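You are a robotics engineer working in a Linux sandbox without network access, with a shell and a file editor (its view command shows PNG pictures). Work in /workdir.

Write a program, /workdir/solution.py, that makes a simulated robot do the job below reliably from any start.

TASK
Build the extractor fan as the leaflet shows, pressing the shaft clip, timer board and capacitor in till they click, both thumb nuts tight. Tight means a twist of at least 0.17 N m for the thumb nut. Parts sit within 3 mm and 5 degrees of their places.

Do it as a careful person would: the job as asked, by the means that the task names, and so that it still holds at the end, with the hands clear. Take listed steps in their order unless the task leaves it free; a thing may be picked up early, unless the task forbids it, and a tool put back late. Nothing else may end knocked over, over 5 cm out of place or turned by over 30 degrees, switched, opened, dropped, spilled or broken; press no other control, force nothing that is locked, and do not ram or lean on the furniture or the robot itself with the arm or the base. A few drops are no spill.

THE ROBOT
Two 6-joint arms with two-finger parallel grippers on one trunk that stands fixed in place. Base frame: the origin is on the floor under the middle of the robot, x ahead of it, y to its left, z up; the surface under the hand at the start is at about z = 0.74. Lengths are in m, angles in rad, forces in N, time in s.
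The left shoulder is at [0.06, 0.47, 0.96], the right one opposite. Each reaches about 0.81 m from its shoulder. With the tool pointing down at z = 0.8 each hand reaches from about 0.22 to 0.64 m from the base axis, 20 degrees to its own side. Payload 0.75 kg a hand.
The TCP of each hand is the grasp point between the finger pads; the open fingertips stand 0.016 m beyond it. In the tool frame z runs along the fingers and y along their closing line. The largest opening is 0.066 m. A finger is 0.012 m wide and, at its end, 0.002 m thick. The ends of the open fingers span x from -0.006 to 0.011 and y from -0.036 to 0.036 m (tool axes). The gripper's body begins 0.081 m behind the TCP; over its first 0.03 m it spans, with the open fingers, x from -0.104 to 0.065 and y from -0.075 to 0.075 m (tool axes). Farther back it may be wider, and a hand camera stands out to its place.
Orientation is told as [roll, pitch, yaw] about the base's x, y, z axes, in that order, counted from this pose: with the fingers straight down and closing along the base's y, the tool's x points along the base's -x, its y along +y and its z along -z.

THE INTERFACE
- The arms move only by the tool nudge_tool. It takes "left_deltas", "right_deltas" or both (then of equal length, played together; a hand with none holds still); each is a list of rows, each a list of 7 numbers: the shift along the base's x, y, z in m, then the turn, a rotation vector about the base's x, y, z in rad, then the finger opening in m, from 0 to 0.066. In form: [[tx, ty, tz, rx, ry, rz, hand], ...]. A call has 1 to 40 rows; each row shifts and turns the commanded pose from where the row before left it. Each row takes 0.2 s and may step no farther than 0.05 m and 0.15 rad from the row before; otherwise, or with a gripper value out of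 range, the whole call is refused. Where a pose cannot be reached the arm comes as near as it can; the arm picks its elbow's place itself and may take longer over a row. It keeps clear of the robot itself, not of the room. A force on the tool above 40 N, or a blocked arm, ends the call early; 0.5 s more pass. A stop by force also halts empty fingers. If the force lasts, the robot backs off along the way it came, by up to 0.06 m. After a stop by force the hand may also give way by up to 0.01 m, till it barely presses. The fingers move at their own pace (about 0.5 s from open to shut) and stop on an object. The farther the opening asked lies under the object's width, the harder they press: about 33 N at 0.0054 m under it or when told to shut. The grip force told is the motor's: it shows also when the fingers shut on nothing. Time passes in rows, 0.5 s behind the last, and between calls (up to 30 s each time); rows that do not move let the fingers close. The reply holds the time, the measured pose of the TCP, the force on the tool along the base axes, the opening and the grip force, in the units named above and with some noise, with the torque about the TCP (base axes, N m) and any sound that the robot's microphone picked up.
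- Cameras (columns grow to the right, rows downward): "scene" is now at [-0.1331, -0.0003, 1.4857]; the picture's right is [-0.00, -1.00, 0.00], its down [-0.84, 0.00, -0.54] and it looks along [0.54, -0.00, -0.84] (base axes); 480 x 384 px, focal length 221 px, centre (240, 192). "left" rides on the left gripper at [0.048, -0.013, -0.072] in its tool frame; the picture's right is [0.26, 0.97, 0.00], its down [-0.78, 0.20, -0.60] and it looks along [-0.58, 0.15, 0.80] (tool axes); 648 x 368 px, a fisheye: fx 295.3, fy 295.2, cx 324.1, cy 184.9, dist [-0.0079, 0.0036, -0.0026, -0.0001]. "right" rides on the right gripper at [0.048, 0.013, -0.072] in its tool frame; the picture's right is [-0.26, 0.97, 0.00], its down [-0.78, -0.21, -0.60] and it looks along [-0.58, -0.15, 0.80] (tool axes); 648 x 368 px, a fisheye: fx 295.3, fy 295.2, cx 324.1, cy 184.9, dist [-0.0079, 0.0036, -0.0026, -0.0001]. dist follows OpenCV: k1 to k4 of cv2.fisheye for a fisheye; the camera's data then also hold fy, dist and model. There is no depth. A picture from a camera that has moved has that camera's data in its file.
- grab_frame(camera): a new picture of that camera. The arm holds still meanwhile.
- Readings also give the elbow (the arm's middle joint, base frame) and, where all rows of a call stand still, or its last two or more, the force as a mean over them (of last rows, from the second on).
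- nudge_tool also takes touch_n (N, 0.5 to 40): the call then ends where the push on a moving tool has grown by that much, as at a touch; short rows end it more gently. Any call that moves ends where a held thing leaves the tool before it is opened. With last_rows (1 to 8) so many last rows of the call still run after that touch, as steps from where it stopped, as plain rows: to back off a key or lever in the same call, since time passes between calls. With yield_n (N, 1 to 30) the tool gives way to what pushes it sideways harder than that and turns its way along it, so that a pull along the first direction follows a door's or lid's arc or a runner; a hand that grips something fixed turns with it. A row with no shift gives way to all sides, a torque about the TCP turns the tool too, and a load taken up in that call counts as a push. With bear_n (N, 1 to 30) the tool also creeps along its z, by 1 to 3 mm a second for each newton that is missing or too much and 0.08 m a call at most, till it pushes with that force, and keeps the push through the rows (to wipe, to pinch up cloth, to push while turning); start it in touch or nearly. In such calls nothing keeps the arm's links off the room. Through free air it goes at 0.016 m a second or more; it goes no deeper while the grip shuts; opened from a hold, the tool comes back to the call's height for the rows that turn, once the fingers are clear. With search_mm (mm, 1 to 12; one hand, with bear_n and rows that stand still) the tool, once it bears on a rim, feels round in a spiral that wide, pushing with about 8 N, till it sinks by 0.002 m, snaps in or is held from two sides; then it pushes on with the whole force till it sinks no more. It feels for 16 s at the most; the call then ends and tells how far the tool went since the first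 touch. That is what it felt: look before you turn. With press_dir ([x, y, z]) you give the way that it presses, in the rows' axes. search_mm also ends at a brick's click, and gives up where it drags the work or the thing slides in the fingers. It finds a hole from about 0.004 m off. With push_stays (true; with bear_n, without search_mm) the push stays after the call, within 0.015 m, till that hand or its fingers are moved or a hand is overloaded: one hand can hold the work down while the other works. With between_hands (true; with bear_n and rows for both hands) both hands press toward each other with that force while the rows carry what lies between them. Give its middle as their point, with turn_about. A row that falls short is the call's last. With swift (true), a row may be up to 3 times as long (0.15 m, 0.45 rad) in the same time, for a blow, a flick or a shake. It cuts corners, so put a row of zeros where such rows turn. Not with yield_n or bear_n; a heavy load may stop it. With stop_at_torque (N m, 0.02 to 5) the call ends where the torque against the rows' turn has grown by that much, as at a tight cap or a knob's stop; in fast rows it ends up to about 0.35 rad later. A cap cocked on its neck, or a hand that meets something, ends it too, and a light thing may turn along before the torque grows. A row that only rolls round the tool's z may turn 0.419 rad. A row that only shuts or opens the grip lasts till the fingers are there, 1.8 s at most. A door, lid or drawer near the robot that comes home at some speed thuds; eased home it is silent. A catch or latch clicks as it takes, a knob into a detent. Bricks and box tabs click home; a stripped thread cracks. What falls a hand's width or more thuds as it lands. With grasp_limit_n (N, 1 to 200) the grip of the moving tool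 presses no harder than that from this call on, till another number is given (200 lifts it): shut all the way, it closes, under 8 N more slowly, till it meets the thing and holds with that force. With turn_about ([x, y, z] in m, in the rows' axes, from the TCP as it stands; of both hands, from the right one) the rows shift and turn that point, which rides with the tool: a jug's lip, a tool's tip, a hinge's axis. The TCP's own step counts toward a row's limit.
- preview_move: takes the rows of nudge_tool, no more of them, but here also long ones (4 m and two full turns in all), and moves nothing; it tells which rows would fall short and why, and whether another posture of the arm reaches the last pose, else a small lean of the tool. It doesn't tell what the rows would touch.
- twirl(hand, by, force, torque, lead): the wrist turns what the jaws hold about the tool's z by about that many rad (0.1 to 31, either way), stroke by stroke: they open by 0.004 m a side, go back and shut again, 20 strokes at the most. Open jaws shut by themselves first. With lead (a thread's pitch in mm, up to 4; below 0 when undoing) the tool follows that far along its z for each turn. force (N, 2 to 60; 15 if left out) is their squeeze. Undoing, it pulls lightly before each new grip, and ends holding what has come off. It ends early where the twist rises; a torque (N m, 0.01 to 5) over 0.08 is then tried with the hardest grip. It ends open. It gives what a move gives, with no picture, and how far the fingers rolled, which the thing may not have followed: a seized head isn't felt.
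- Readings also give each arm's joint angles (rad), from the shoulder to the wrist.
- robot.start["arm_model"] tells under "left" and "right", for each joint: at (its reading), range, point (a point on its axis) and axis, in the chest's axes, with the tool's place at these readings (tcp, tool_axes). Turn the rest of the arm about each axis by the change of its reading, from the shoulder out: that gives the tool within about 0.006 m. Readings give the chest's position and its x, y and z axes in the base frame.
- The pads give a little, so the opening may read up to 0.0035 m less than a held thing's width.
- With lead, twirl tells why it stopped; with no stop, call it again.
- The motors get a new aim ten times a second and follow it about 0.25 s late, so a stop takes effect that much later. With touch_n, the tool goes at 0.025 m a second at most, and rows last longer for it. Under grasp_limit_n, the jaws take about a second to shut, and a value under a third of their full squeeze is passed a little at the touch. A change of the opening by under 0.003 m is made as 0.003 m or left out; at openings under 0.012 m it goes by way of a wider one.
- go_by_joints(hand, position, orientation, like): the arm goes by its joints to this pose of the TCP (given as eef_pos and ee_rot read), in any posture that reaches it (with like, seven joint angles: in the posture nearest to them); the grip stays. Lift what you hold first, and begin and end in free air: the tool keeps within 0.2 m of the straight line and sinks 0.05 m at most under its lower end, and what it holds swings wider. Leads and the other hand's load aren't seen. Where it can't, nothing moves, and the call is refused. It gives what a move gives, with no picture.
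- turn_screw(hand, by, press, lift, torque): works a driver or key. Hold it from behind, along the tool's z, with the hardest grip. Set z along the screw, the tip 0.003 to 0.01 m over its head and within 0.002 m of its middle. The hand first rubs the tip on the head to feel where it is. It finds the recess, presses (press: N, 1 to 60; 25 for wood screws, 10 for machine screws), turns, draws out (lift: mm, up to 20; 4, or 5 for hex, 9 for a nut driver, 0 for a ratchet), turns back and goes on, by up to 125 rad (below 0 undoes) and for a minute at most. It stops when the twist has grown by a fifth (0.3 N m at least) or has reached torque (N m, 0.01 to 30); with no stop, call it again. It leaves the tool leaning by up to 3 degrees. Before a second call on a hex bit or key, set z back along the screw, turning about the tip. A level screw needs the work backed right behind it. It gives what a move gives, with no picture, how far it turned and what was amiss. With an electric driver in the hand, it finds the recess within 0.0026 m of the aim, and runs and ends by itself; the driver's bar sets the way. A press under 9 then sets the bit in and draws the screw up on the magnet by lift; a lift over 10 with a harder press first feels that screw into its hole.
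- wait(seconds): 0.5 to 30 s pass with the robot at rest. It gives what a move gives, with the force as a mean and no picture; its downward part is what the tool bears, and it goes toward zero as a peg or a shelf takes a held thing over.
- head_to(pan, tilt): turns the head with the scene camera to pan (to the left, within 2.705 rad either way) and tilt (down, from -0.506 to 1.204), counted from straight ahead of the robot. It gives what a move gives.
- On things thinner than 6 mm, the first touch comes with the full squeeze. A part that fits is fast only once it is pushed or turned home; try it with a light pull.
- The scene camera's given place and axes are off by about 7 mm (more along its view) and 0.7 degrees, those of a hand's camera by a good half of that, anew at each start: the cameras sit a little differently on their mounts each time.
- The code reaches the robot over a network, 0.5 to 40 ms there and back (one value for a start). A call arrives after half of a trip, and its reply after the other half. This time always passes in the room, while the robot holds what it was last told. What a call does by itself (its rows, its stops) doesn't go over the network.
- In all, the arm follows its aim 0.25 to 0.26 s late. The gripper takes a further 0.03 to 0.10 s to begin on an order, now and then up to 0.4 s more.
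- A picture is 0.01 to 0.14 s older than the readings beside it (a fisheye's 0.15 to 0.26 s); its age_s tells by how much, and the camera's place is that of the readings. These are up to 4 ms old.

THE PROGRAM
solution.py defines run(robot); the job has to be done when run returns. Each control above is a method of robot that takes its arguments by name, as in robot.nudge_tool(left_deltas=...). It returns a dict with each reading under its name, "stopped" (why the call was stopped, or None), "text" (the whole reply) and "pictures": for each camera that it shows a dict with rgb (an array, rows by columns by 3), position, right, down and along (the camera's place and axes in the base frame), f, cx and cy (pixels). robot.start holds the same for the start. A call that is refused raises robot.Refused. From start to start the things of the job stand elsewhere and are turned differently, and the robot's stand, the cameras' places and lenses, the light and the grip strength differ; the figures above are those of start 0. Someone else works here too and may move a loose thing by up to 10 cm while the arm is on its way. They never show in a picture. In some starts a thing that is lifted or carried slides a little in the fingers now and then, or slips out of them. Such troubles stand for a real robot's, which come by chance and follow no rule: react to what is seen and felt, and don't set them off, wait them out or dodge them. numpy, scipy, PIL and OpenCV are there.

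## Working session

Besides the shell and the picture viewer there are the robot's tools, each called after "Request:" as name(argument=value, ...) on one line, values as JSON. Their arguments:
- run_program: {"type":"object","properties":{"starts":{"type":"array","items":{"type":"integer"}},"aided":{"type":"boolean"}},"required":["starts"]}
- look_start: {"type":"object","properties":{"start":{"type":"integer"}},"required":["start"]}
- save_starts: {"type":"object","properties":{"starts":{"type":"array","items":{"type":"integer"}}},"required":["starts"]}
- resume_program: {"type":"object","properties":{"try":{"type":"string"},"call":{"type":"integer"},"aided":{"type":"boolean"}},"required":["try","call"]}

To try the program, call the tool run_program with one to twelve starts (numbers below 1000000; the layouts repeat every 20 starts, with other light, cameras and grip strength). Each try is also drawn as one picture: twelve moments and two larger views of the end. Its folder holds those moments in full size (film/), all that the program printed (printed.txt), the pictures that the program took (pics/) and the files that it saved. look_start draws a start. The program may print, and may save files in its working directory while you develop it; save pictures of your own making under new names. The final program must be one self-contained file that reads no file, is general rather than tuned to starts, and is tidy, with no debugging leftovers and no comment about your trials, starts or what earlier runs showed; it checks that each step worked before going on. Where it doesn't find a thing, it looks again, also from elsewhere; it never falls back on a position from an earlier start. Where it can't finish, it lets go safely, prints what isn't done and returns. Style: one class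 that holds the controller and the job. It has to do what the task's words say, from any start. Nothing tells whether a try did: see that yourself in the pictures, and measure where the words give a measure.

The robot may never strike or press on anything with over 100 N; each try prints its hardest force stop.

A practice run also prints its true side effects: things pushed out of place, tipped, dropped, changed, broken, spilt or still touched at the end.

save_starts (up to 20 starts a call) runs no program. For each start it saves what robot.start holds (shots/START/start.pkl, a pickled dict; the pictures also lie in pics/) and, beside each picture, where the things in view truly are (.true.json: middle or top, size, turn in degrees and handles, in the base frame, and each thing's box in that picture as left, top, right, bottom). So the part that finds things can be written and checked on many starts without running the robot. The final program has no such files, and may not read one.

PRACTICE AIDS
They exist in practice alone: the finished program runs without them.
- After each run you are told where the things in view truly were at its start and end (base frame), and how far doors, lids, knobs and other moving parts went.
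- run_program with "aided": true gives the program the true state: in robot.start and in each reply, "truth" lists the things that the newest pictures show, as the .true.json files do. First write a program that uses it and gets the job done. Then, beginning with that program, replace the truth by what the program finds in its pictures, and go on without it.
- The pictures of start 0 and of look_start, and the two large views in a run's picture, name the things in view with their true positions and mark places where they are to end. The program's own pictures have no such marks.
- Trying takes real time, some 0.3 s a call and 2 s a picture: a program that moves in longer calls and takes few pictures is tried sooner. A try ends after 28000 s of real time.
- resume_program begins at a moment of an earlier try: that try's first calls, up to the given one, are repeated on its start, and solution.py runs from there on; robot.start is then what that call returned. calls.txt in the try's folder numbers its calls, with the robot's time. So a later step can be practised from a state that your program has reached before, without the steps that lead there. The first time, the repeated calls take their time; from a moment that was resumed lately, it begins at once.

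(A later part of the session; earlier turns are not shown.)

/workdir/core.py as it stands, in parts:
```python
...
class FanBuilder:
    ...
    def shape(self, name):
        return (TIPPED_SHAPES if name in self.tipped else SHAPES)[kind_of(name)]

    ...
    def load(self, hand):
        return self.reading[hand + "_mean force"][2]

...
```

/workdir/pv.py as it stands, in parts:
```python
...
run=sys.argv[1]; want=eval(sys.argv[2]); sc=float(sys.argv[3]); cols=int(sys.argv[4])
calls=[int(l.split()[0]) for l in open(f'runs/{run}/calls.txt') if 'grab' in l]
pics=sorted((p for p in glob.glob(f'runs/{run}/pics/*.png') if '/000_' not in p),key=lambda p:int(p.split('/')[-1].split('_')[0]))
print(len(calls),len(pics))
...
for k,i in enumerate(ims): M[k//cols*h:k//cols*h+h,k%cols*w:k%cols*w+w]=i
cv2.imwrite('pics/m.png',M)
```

```bash
cd /workdir && sed -n 85,258p src/dd_survey.py && sed -n 150,280p src/d_robot.py
```

```text
        best = best_fit(self.match(view, name, place, (4, 4, 1, 0.5, 0.5, 3)) for place in places for view in views)
        return best["place"] if best["match"] > least + 0.1 else None

    def shape(self, name):
        return (TIPPED_SHAPES if name in self.tipped else SHAPES)[kind_of(name)]

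    def match(self, view, name, place, sigma, tries=600):
        axes = pose(apply(place, footprint(name).mean(0)))
        return fit(view, self.shape(name), place, np.array(sigma, float), axes, self.blockers(view, name), tries)

    def face(self, views, name):
        """Turns a part's place round if its marked face shows on the other side; tells how sure that is."""
        turn, points, normal, weights = MARKS[name]
        evidence = 0.0
        for view in views:
            found = self.match(view, name, self.where[name], (5, 5, 1, 0.5, 0.5, 2))
            for sign, place in ((1, found["place"]), (-1, found["place"] @ turn)):
                sight = apply(inv(place), view["camera"][:3, 3]) - points.mean(0)
                pixels = project(view["lens"], apply(inv(view["camera"]) @ place, points))
                if found["match"] > 0.45 and sight @ normal > 0.33 * norm(sight) \
                        and in_sight(view, apply(place, points), self.blockers(view, name)).all():
                    colour = np.median(sample(view["tints"], pixels), 0)
                    marked = np.clip(np.r_[colour, place[2, :3] @ normal, 1] @ weights, -1, 1)
                    self.note("face", name, sign, marked, sight @ normal / norm(sight))
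                    evidence += sign * marked
        if evidence < 0:
            self.where[name] = self.where[name] @ turn
        return abs(evidence)

    def orient(self, views, name):
        """Makes sure which way round a part lies, looking at it from the side if the pictures leave a doubt."""
        views, point = list(views), apply(self.where[name], MARKS[name][1].mean(0))
        hand = nearest_hand(point)
        normal = self.where[name][:3, :3] @ MARKS[name][2]
        turn = wrap(2 * (np.arctan2(normal[1], normal[0]) - bearing(hand, point))) / 2
        for side, lean in ((turn, 0.35), (turn - np.copysign(np.pi, turn), 0.35), (turn, 0.6), (0, 0)):
            if self.face(views, name) > 1.4:
                return
            tool = self.vantage(hand, point, side, lean, 170)
            if tool is not None:
                views.append(self.look_from(hand, tool))
        self.face(views, name)

    def inspect(self, name):
        """Finds out how a part that may have tipped over is lying, by a close look from several sides."""
        point = apply(self.where[name], (0, 0, ROLLING[kind_of(name)][1] / 2))
        hand = nearest_hand(point)
        tools = [self.vantage(hand, point, turn, 0.2, 140, 50) for turn in (1.6, -1.6, 0)]
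        views = [self.look_from(hand, tool) for tool in tools if tool is not None]
        fits = [[self.match(view, name, place, (4, 4, 1, 0.3, 0.3, 8)) for view in views]
                for place in rests(name, *point[:2], True)]
        merits = [sum(found["found"] * found["match"] for found in each) for each in fits]
        best = [found for found in fits[np.argmax(merits)] if found["match"] > 0.4]
        self.note("inspect", name, np.round(merits), *fits[np.argmax(merits)])
        if not best:
            raise self.Lost(name)
        self.where[name] = best[-1]["place"]
        if tilt_of(self.where[name]) < 0.1:
            self.tipped.remove(name)

    def find_housing(self, views, least):
        """Finds the housing, not taking the cover for it, and calibrates the arms on it; tells whether that worked."""
        self.where, self.sightings = {}, []
        for name in ("cover", "housing"):
            place = self.detect(views, name, least, 3.0)
            if place is not None:
                self.put(name, flat(*place[:2, 3], yaw_of(place)))
        if "housing" in self.where:
            for hand in HANDS:
                self.study_housing(hand, SIDES)
            for view in views:
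                self.sight_housing(self.locate_view(view), (3, 3, 3, 1, 1, 1), 600)
            self.weed_sightings()
        self.where.pop("cover", None)
        return len(self.sightings) > 5

    def find_parts(self):
        """Looks the table over till it has found every part."""
        views, calibrated = [], False
        for turn, least in ((0.0, 0.4), (0.7, 0.32), (-0.7, 0.32)):
            views += self.survey("left", turn) + self.survey("right", turn)
            calibrated = calibrated or self.find_housing(views, least)
            views = [self.locate_view(view) for view in views]
            for name in PARTS if calibrated else ():
                for finder in (self.beside_board, self.detect)[name != "flap":]:
                    place = None if name in self.where else finder(views, name, least)
                    if place is not None:
                        self.put(name, place)
            if all(name in self.where for name in PARTS):
                break
        else:
            raise self.Failed("not found: " + ", ".join(name for name in PARTS if name not in self.where))
        self.place_holder()
        for name in MARKS:
            self.orient(views, name)
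        for name in SEATS:
            point = apply(self.where[name], footprint(name).mean(0))
            hand = nearest_hand(point)
            tool = self.vantage(hand, point, 0, 0, 170) if span(hand, point) > 700 else None
            if tool is not None:
                self.spot(self.look_from(hand, tool), name, (8, 8, 1, 0.3, 0.3, 5))

    def place_holder(self):
        """The holder lies between the flap and the board, which stand in it."""
        flap, board = self.where["flap"][:2, 3], self.where["board"][:2, 3]
        yaw = np.arctan2(*(board - flap)[::-1]) - np.pi / 2
        self.where["holder"] = flat(*(flap + board) / 2, yaw)
        if abs(wrap(yaw_of(self.where["flap"]) - yaw)) > np.pi / 2:
            self.where["flap"] = self.where["flap"] @ pose(turn=(0, 0, np.pi))

    def in_holder(self, name, place):
        return name in STANDING and norm((place - self.where["holder"])[:2, 3]) < 40

    def shift_holder(self, name, last):
        """Takes it that the holder, with what else stands in it, went along with a part that was moved."""
        turn = wrap(2 * (yaw_of(self.where[name]) - yaw_of(last))) / 2
        change = flat(*self.where[name][:2, 3], turn) @ inv(flat(*last[:2, 3]))
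        for other in {"holder", *STANDING} - {name, *self.fitted}:
            self.where[other] = change @ self.where[other]

    def search(self, point):
        """Takes more and more pictures: first round about a point, then all over the table."""
        hand, views = nearest_hand(point), []
        for turn in (0, 0.9, -0.9):
            tool = self.vantage(hand, point, turn, 0, 300)
            if tool is not None:
                views.append(self.look_from(hand, tool))
                yield views
        for each in (hand, OTHER[hand]):
            views += self.survey(each)
            yield views

    def in_fan(self, name):
        """Looks for a part that has fallen into or onto the fan and lies about level; gives its place or None."""
        spots = apply(self.where["housing"], corners(range(-84, 85, 14), range(-70, 71, 14), (0,)))
        hand, heights = nearest_hand(spots.mean(0)), widened(self.heights(name), LOOKS[kind_of(name)][1] / 2)
        places = [raised(pose(spot), -headroom(heights, spot[None])) for spot in spots]
        for turn, distance, tries in ((0, 230, 150), (0.9, 170, 900)):
            tool = self.vantage(hand, np.mean(places, 0)[:3, 3], turn, 0, distance)
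            view = self.look(hand) if tool is None else self.look_from(hand, tool)
            found = best_fit(self.match(view, name, place, (6, 6, 4, 8, 8, 1), tries) for place in places)
            self.note("in fan", name, found)
            if found["match"] < 0.6:
                return None
            places = [found["place"]]
        self.tipped.discard(name)
        return places[0]

    def seek(self, name):
        """Looks for a clear sight of a thing, else for a doubtful one; gives its place or None, and the pictures."""
        slack = 2.0 if name == "housing" else 1.0
        for views in self.search(np.r_[apply(self.where[name], footprint(name).mean(0))[:2], TABLE]):
            place = self.detect(views, name, 0.52, slack)
            if place is not None:
                return place, views
        place = None if name in ("housing", "cover", "flap", *MARKS) else self.in_fan(name)
        return self.detect(views, name, 0.35, slack) if place is None else place, views

    def find_again(self, name):
        """Looks for a thing that is not where it was; the closed fan is known by its cover."""
        sought = "cover" if name == "housing" and "cover" in self.fitted else name
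        last = self.where[sought]
        place, views = self.seek(sought)
        if place is None:
            raise self.Failed(f"the {name} can't be found")
        self.note("found again", name, place[:3, 3] - last[:3, 3])
        if sought != name:
            cover = max(equivalents(sought, place), key=lambda p: p[:3, 0] @ last[:3, 0])
            place = cover @ inv(last) @ self.where[name]
        self.put(name, flat(*place[:2, 3], yaw_of(place)) if name == "housing" else place)
        if name in MARKS:
            self.orient(views, name)
        if self.in_holder(name, last):
            self.shift_holder(name, last)
        for i in range(6):
            doubt = self.lag_doubt[hand][i]
            doubt += np.diag([0.0007 ** 2 + (0.012 * norm(travel[:3])) ** 2, 0.0003 ** 2])
            way = side[i] if abs(side[i]) == 1 else np.sign(travel[i]) * (abs(travel[i]) > 0.004)
            if way:
                row = np.array([1, way])
                gain = doubt @ row / (row @ doubt @ row + 0.002 ** 2)
                self.lag[hand][i] += gain * (behind[i] - row @ self.lag[hand][i])
                self.lag[hand][i, 1] = np.clip(self.lag[hand][i, 1], 0.001, 0.04)
                doubt -= np.outer(gain, row @ doubt)

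    def course(self, hand, targets):
        joints, course = self.joints(hand) + self.zero[hand], []
        for target in targets:
            joints = self.solve(hand, target, joints)[0]
            course.append(joints)
        return course

    def move(self, hand, target, pace=25.0, learn=True):
        """A straight move at so many mm a row."""
        return self.drive(hand, self.course(hand, straight(self.tool(hand), target, pace)), learn=learn)

    def settle(self, hand, target, slack=0.5, tries=6, point=(0, 0, TIP)):
        """Corrects till the given point of the tool is within slack of where the target pose puts it."""
        for _ in range(tries):
            tool = self.tool(hand)
            miss = apply(target, point) - apply(tool, point)
            if norm(miss * (1, 1, 0.6)) < slack and norm(turn_of(target @ inv(tool))) < 0.012 + 0.01 * slack:
                return True
            self.move(hand, target)
        return False

    def travel(self, hand, target, gap=25.0):
        """Goes up, across by the joints and down to the target, clear of everything known."""
        heights, skin = widened(self.heights(), 14), np.vstack([finger_skin(self.opening[hand])[::3], HAND_SKIN])
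        if self.held[hand]:
            name, hold = self.held[hand]
            skin = np.vstack([skin, apply(hold, footprint(name))])
        for _ in range(3):
            start = self.tool(hand)
            begin, end = postures(hand, np.array([within_reach(hand, start), within_reach(hand, target)]))[0]
            count = int(max(norm(target[:3, 3] - start[:3, 3]) / 30, np.abs(end - begin).max() / 0.11)) + 2
            across = [self.forward(hand, joints)[0] for joints in np.linspace(begin, end, count)]
            level = max(tool[2, 3] + gap - headroom(heights, apply(tool, skin)) for tool in across)
            across = [within_reach(hand, raised(tool, max(level, z) - tool[2, 3]))
                      for tool, z in zip(across, np.linspace(start[2, 3], target[2, 3], count))]
            if self.drive(hand, self.course(hand, straight(start, across[0], 15) + across[1:]
                                            + straight(across[-1], target, 15))):
                return
        raise self.Failed("the arm did not get through")

    def press(self, hand, target, force, rows=3, before=0.0):
        """Aims at the target and bears down on what is in the way, from one force to another."""
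        joints = self.course(hand, [target])[0]
        loads = [np.array([0, 0, -f, 0, 0, 0]) for f in np.linspace(before, force, rows + 1)[1:]]
        return self.drive(hand, [joints] * rows, loads, learn=False)

    def grip(self, hand, opening, force=None):
        self.opening[hand] = float(np.clip(opening, 0, OPEN))
        self.send(hand, [self.aim[hand]], **({} if force is None else {"grasp_limit_n": force}))
        return self.width(hand)

    # ------------------------------------------------------------ seeing and calibrating

    def look(self, hand):
        picture = self.call("grab_frame", camera=hand)["pictures"][hand]
        view = {"hand": hand, "rgb": picture["rgb"], "features": features(picture["rgb"]), "joints": self.joints(hand),
                "lens": (picture["f"], picture["fy"], picture["cx"], picture["cy"], *picture["dist"]),
                "fingers": fingers(self.width(hand)), "width": self.width(hand)}
        view["tints"], view["shown"] = tints(self.locate_view(view))
        return view

    def camera(self, hand, joints, zero, error):
        tool = self.forward(hand, joints + zero)[0]
        return tool, tool @ pose(error[:3]) @ self.mount[hand] @ pose(turn=error[3:])

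    def locate_view(self, view):
        hand = view["hand"]
        view["tool"], view["camera"] = self.camera(hand, view["joints"], self.zero[hand], self.mount_error[hand])
        return view

    def sight_housing(self, view, sigma, tries):
        """Measures the camera against the housing and keeps that for the calibration."""
        axes = pose(self.where["housing"][:3, 3] + (0, 0, 50))
        found = fit(view, SHAPES["housing"], self.where["housing"], sigma, axes, tries=tries)
        if found["match"] < 0.5 or found["found"] < 70:
            return
        spread = inv(found["information"] * 2 + np.diag([0.01] * 3 + [100] * 3))
        spread += np.diag([0.15] * 3 + [0.001] * 3) ** 2
        self.sightings.append({"hand": view["hand"], "joints": view["joints"], "stand": self.housing_moves,
                               "seen": inv(view["camera"]) @ found["place"], "root": np.linalg.cholesky(inv(spread)).T})
        self.calibrate()

    def calibrate(self):
        """Finds the joints' zeros, the cameras' seats and the housing's places that fit all sightings."""
        stands = sorted({s["stand"] for s in self.sightings})
        spread = np.tile([0.02, 0.006, 0.006, 0.035, 0.03, 0.04, 2.5, 2.5, 2.5, 0.006, 0.006, 0.006], 2)
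        guess = [np.r_[self.zero[hand], self.mount_error[hand]] for hand in HANDS]
        for stand in stands:
            s = next(s for s in self.sightings if s["stand"] == stand)
            hand = s["hand"]
            place = self.camera(hand, s["joints"], self.zero[hand], self.mount_error[hand])[1] @ s["seen"]
            guess.append([place[0, 3], place[1, 3], yaw_of(place)])

        def misses(x):
            out = [x[:24] / spread]
            for s in self.sightings:
                own = x[12 * HANDS.index(s["hand"]):][:12]
                seen = self.camera(s["hand"], s["joints"], own[:6], own[6:])[1] @ s["seen"]
                true = flat(*x[24 + 3 * stands.index(s["stand"]):][:3])
                shift = apply(seen, (0, 0, 50)) - apply(true, (0, 0, 50))
                out.append(s["root"] @ np.r_[shift, cv2.Rodrigues(seen[:3, :3] @ true[:3, :3].T)[0][:, 0]])
            return np.concatenate(out)

        scale = np.r_[spread, [5, 5, 0.05] * len(stands)]
        x = least_squares(misses, np.concatenate(guess), x_scale=scale, loss="soft_l1", f_scale=2, max_nfev=15).x
        for i, hand in enumerate(HANDS):
            self.zero[hand], self.mount_error[hand] = x[12 * i:12 * i + 6], x[12 * i + 6:12 * i + 12]
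        self.put("housing", flat(*x[-3:]))
        return norm(misses(x)[24:].reshape(-1, 6), axis=1)

    def weed_sightings(self):
        """Drops the sightings that don't agree with the others."""
        while self.sightings:
            errors = self.calibrate()
            worst = self.sightings[errors.argmax()]
            alike = sum(s["hand"] == worst["hand"] and s["stand"] == worst["stand"] for s in self.sightings)
            if errors.max() < 7 or alike < 4:
                self.note("calibrated", errors, *[np.r_[self.zero[h] * 1000, self.mount_error[h][:3]] for h in HANDS])
                return
            del self.sightings[errors.argmax()]
```

```bash
cd /workdir && cat > solution.py <<'E'
def run(robot):
    print(robot.start["text"][:1500])
    print(robot.start["stopped"])
    robot.grab_frame(camera="left")
    robot.grab_frame(camera="scene")
E
```

```text
(no output)
```

Request:
resume_program(try="066_start2015", call=320, aided=true)

```text
start 2015: the program ran to its end; ended at 618 s after 2 calls; force stops 0; side effects: none; picture: runs/067_start2015/film.png
truly, at the start (base frame, m): fan housing middle [0.512, 0.198, 0.782], turned -90.0 degrees; draught flap middle [0.391, -0.032, 0.781], turned -73.0 degrees; rubber motor mount middle [0.698, 0.439, 0.748], turned -79.0 degrees; fan motor middle [0.39, 0.196, 0.763], turned 177.0 degrees; blue impeller middle [0.388, 0.39, 0.75], turned 55.0 degrees; grey inlet ring middle [0.592, 0.374, 0.747], turned -84.0 degrees; round lint filter middle [0.525, -0.29, 0.747], turned -61.0 degrees; grille cover middle [0.598, -0.14, 0.76], turned -3.0 degrees; timer board middle [0.431, -0.02, 0.779], turned -163.0 degrees; capacitor middle [0.587, 0.006, 0.752], turned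 180.0 degrees; thumb nut middle [0.354, 0.476, 0.747], turned 136.0 degrees; thumb nut middle [0.658, 0.238, 0.747], turned -111.0 degrees; small slotted holder middle [0.413, -0.025, 0.756], turned -73.0 degrees
truly, at the end (base frame, m): fan housing middle [0.325, 0.106, 0.782], turned 31.0 degrees; draught flap middle [0.257, 0.126, 0.775], turned 31.0 degrees; rubber motor mount middle [0.312, 0.085, 0.753], turned -38.0 degrees; fan motor middle [0.325, 0.158, 0.762], turned -82.0 degrees; blue impeller middle [0.388, 0.39, 0.75], turned 55.0 degrees; grey inlet ring middle [0.592, 0.374, 0.747], turned -84.0 degrees; round lint filter middle [0.525, -0.29, 0.747], turned -61.0 degrees; grille cover middle [0.598, -0.14, 0.76], turned -3.0 degrees; timer board middle [0.429, -0.02, 0.779], turned -163.0 degrees; thumb nut middle [0.354, 0.476, 0.747], turned 136.0 degrees; thumb nut middle [0.658, 0.238, 0.747], turned -111.0 degrees; small slotted holder middle [0.412, -0.025, 0.756], turned -73.0 degrees
t: 617.7
left_eef_pos: [0.3257, 0.1018, 0.8889]
left_ee_rot: [-0.026, 0.044, -1.018]
left_ft_force: [-0.8, 2.6, -0.2]
left_torque: [-0.02, -0.02, 0.02]
left_width: 0.0
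left_finger_force: 24.2
left_joint angles: [0.935, 0.457, 0.0, 1.504, 0.024, 1.227, -0.091]
left_elbow: [0.1701, 0.32, 1.2029]
right_eef_pos: [0.302, -0.5402, 0.9667]
right_ee_rot: [-0.028, -0.029, -0.014]
right_ft_force: [0.1, -0.8, 0.8]
right_torque: [0.04, 0.03, 0.03]
right_width: 0.0659
right_finger_force: 0.0
right_joint angles: [-0.265, -0.325, 0.0, 2.224, -0.021, 1.206, -0.244]
right_elbow: [0.0219, -0.4601, 1.263]
left joints allow a turn about the tool's z of: [2.967, -3.142]
chest position: [-0.0, 0.0, 0.96]
chest axes: [[1.0, 0.0, 0.0], [0.0, 1.0, 0.0], [0.0, 0.0, 1.0]]
head pan, tilt: [0.052, 0.721]
stopped in row 13 (left hand): the held thing left the tool; the commanded pose is now the measured one
stopped in row 13 (left hand): the held thing left the tool; the commanded pose is now the measured one
```

```bash
cd /workdir && cp final_B.py solution.py
```

```text
(no output)
```

```bash
cd /workdir && md5sum solution.py final_B.py && ls runs | tail -3 && sed -n 78,148p src/d_robot.py
```

```text
9089bb7af0aa9d781866a9d106dd8c1e  solution.py
9089bb7af0aa9d781866a9d106dd8c1e  final_B.py
066_start2022
066_start2029
067_start2015
                break
            jacobian = jacobian * weights[:, None]
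            step = np.linalg.solve(jacobian.T @ jacobian + 20 * np.eye(6), jacobian.T @ miss)
            joints = np.clip(joints + step * min(1, 0.4 / np.abs(step).max()), low + 0.01, high - 0.01)
        return joints, norm(miss)

    def joints(self, hand):
        """The joint angles as the motors tell them."""
        return self.solve(hand, self.read_pose(hand), np.array(self.reading[hand + "_joint angles"])[JOINTS])[0]

    def tool(self, hand):
        """Where the tool truly is."""
        return self.forward(hand, self.joints(hand) + self.zero[hand])[0]

    def width(self, hand):
        return self.reading[hand + "_width"] * 1000

    # ------------------------------------------------------------ motion

    def call(self, control, **arguments):
        try:
            reply = getattr(self.robot, control)(**arguments)
        except self.robot.Refused as refusal:
            raise self.Failed(f"{control} was refused: {refusal}") from refusal
        self.reading.update(reply)
        self.clicked |= any(text.startswith("heard") and "snap" in text for text in reply["text"].split("\n"))
        return reply

    def resync(self, hand):
        """Takes up the commanded pose again after the robot has changed it by itself."""
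        self.aim[hand] = self.forward(hand, self.joints(hand) + self.lag[hand][:, 0])[0]
        self.lag_doubt[hand][:, 0, 0] += 0.02 ** 2

    def send(self, hand, aims, **options):
        """Commands these poses one after the other; tells whether all of them were played."""
        rows, last = [], self.aim[hand]
        for aim in aims:
            shift, turn = (aim[:3, 3] - last[:3, 3]) / 1000, turn_of(aim @ inv(last))
            pieces = int(max(norm(shift) / 0.049, norm(turn) / 0.148)) + 1
            rows += [[*map(float, np.r_[shift, turn] / pieces), self.opening[hand] / 1000]] * pieces
            last = aim
        self.aim[hand] = last
        rows += [[0.0] * 6 + [self.opening[hand] / 1000]] * 2
        for first in range(0, len(rows), 40):
            reply = self.call("nudge_tool", **{hand + "_deltas": rows[first:first + 40]}, **options)
            if reply["stopped"] or "out of reach" in reply["text"]:
                for each in HANDS:
                    self.resync(each)
                if self.held[hand] and "left the tool" in str(reply["stopped"]):
                    self.lose(hand)
                return False
        return True

    def drive(self, hand, course, loads=None, learn=True):
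        """Follows true joint angles, leading each joint by its sag and friction and by the load it is to exert."""
        start = last = self.joints(hand) + self.zero[hand]
        side, aims = np.zeros(6), []
        for i, joints in enumerate(course):
            side = np.clip(side + (joints - last) / 0.0012, -1, 1)
            asked = joints - self.zero[hand] + self.lag[hand][:, 0] + self.lag[hand][:, 1] * side
            if loads is not None:
                asked = asked + self.forward(hand, joints)[1].T @ loads[i] / STIFFNESS
            aims.append(self.forward(hand, asked)[0])
            last = joints
        done = self.send(hand, aims)
        if done and learn:
            self.learn_lag(hand, asked, side, self.joints(hand) + self.zero[hand] - start)
        return done

    def learn_lag(self, hand, asked, side, travel):
        """A Kalman step on each joint's sag and friction."""
```

```bash
cd /workdir && python3 - <<'E'
import glob
for d in sorted(glob.glob('runs/066_*')):
    L=[l.split() for l in open(d+'/calls.txt')]
    t=[float(l[1]) for l in L]
    gaps=[(int(L[i][0]),round(t[i]-t[i-1])) for i in range(1,len(L)) if t[i]-t[i-1]>13 and i>90]
    waits=[int(L[i][0]) for i in range(1,len(L)) if L[i][3]=='wait' and L[i-1][3]!='wait']
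    if '2015' not in d: print(d[-4:],len(L),'gaps',gaps,'screw begins',waits)
E
```

```text
2012 1203 gaps [] screw begins [772, 978, 1165]
2013 1272 gaps [] screw begins [781, 996, 1183, 1249]
2014 1149 gaps [(446, 14)] screw begins [703, 925, 1109]
2016 1228 gaps [(499, 15), (528, 14)] screw begins [802, 1008, 1187]
2017 1402 gaps [(454, 13)] screw begins [748, 960, 1125, 1179, 1240, 1293, 1347]
2018 1203 gaps [(488, 15)] screw begins [780, 989, 1165]
2019 1239 gaps [(471, 14)] screw begins [780, 987, 1149, 1209]
2020 1218 gaps [(491, 15)] screw begins [794, 1003, 1184]
2021 1256 gaps [] screw begins [751, 989, 1163, 1224]
2022 1491 gaps [] screw begins [1036, 1257, 1449]
2029 1176 gaps [(454, 14)] screw begins [757, 963, 1135]
```

```bash
cd /workdir; python3 - <<'E'
import glob,cv2,numpy as np
run='066_start2022'
calls=[int(l.split()[0]) for l in open(f'runs/{run}/calls.txt') if 'grab' in l]
pics=sorted((p for p in glob.glob(f'runs/{run}/pics/*.png') if '/000_' not in p),key=lambda p:int(p.split('/')[-1].split('_')[0]))
print(len(calls),len(pics))
ims=[]
for c,p in zip(calls,pics):
    if 140<c<1040:
        im=cv2.resize(cv2.imread(p)[:,100:548],None,fx=.3,fy=.3,interpolation=cv2.INTER_AREA)[::-1,::-1].copy()
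        cv2.putText(im,f"{c}{p.split('_')[-1][0]}",(3,12),0,.42,(0,255,255),1); ims.append(im)
cols=14
h,w=ims[0].shape[:2]; rows=(len(ims)+cols-1)//cols; M=np.zeros((rows*h,cols*w,3),np.uint8)
for k,i in enumerate(ims): M[k//cols*h:k//cols*h+h,k%cols*w:k%cols*w+w]=i
cv2.imwrite('pics/m.png',M);print(M.shape)
E
```

```text
174 174
(990, 1876, 3)
```

View /workdir/pics/m.png

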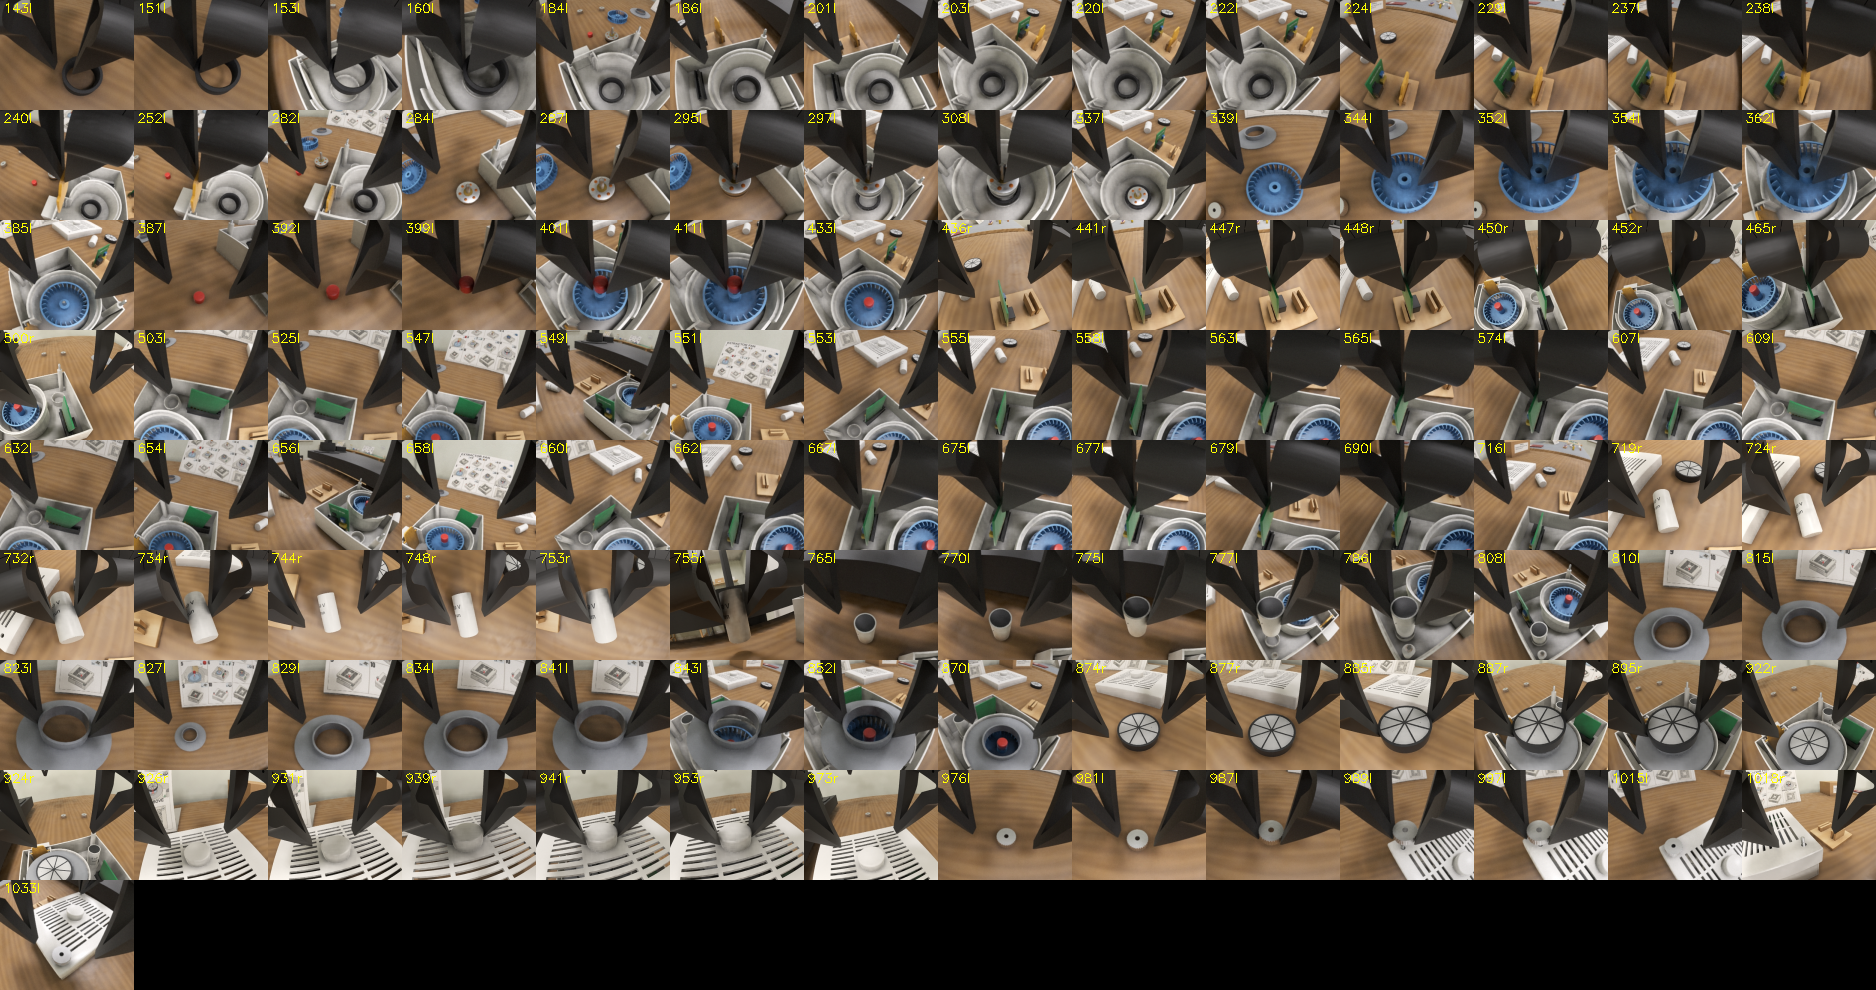

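```bash
cd /workdir && python3 - <<'E'
import glob,cv2,numpy as np,json
run='066_start2022'
calls=[int(l.split()[0]) for l in open(f'runs/{run}/calls.txt') if 'grab' in l]
pics=sorted((p for p in glob.glob(f'runs/{run}/pics/*.png') if '/000_' not in p),key=lambda p:int(p.split('/')[-1].split('_')[0]))
ims=[]
for c,p in zip(calls,pics):
    if c in (448,450,452,465,500,503,549,555,574,607,656,662,675,677,690,716):
        im=cv2.resize(cv2.imread(p)[0:250,170:480],None,fx=1.5,fy=1.5,interpolation=cv2.INTER_CUBIC)[::-1,::-1].copy()
        cv2.putText(im,f"{c}{p.split('_')[-1][0]}",(3,15),0,.6,(0,255,255),2); ims.append(im)
        print(c,p,json.load(open(p[:-3]+'json'))['position'])
cols=4
h,w=ims[0].shape[:2]; rows=(len(ims)+cols-1)//cols; M=np.zeros((rows*h,cols*w,3),np.uint8)
for k,i in enumerate(ims): M[k//cols*h:k//cols*h+h,k%cols*w:k%cols*w+w]=i
cv2.imwrite('pics/m.png',M);print(M.shape)
E
grep -n -A14 '"board"' src/b_shapes.py | head -60
```

```text
448 runs/066_start2022/pics/489_right.png [0.3717, -0.0144, 0.8969]
450 runs/066_start2022/pics/491_right.png [0.3856, -0.0317, 0.9362]
452 runs/066_start2022/pics/493_right.png [0.386, -0.0322, 0.9656]
465 runs/066_start2022/pics/506_right.png [0.3857, -0.0295, 0.8907]
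500 runs/066_start2022/pics/542_right.png [0.3872, -0.0319, 0.9167]
503 runs/066_start2022/pics/546_left.png [0.3479, 0.0236, 0.907]
549 runs/066_start2022/pics/593_left.png [0.5028, 0.1301, 0.9293]
555 runs/066_start2022/pics/600_left.png [0.3854, 0.0852, 0.9243]
574 runs/066_start2022/pics/619_left.png [0.3865, 0.0915, 0.8991]
607 runs/066_start2022/pics/653_left.png [0.3884, 0.0895, 0.9273]
656 runs/066_start2022/pics/703_left.png [0.5058, 0.1449, 0.9249]
662 runs/066_start2022/pics/710_left.png [0.3884, 0.0977, 0.9219]
675 runs/066_start2022/pics/723_left.png [0.3887, 0.0986, 0.9109]
677 runs/066_start2022/pics/725_left.png [0.3888, 0.0988, 0.9395]
690 runs/066_start2022/pics/738_left.png [0.3865, 0.1166, 0.8856]
716 runs/066_start2022/pics/765_left.png [0.3886, 0.1167, 0.9107]
(1500, 1860, 3)
118:    "board": model([], [box((-0.8, 0.8), (-25, 25), (0, 58)), box((0, 12), (-21, -3), (18, 30)),
119-                        box((0, 8), (4, 20), (18, 36))], [], [plate(BOARD_BORDER, (0.8, 0, 0), GREEN)], 1.2),
120-    "cover": model([frame(92.8, 77.8, 26.3, -1, RISE, 4), *[arc(2.8, 26.3, 1, RISE, stud, 10) for stud in STUDS],
121-                    *[line((a + 2, y, 26.3), (b - 2, y, 26.3), (0, 1.8, 0), SLOT, 8) for a, b, y in SLOTS],
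122-                    *[line((x, y - 1, 26.3), (x, y + 1, 26.3), (side, 0, 0), RISE)
123-                      for a, b, y in SLOTS for x, side in ((a, -1), (b, 1))]],
124-                   [box((-93, 93), (-78, 78), (0, 26.3)), drum(17.2, 0, 41)]),
125-    "holder": model([frame(40, 45, 10)], [box((-40, 40), (-45, 45), (0, 10)), box((-19, 19), (-30, -15), (0, 24)),
126-                                          box((-19, 19), (15, 32), (0, 24))]),
127-}
128-# Bare metal mirrors the table where it is upright, so other edges of it show once it has tipped over.
129-TIPPED_SHAPES = {
130-    **SHAPES,
131-    "motor": model([arc(18.1, z) for z in (0.7, 6.8, 13.9, 20.4)], SHAPES["motor"]["solids"],
132-                   SHAPES["motor"]["drums"], fuzz=1.0),
```

View /workdir/pics/m.png

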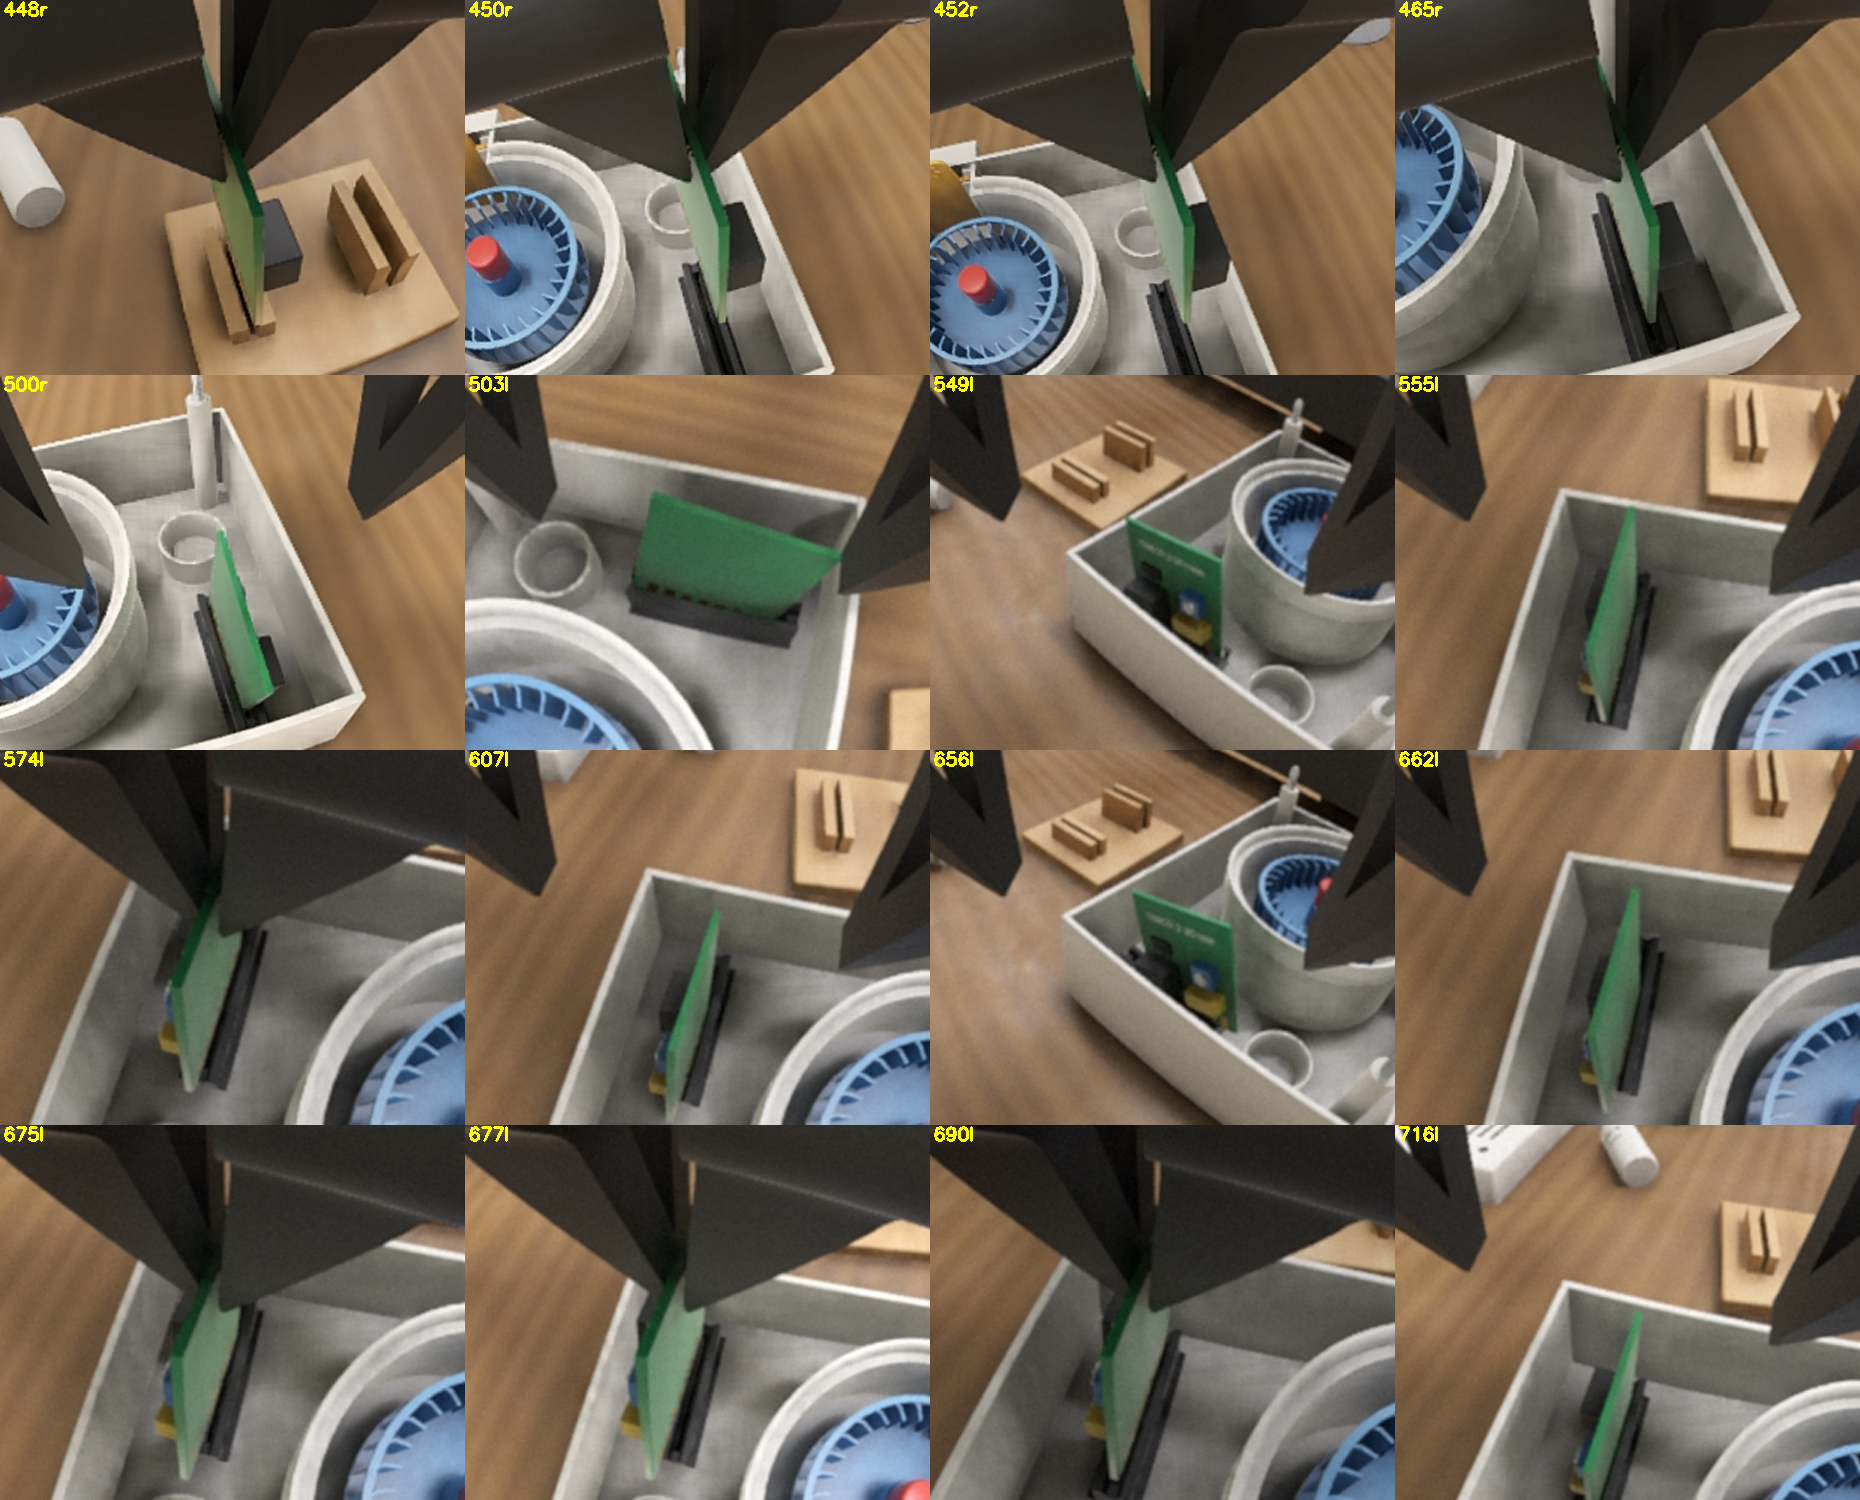

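```bash
cd /workdir
cmp solution.py final_B.py
```

```text
(no output)
```

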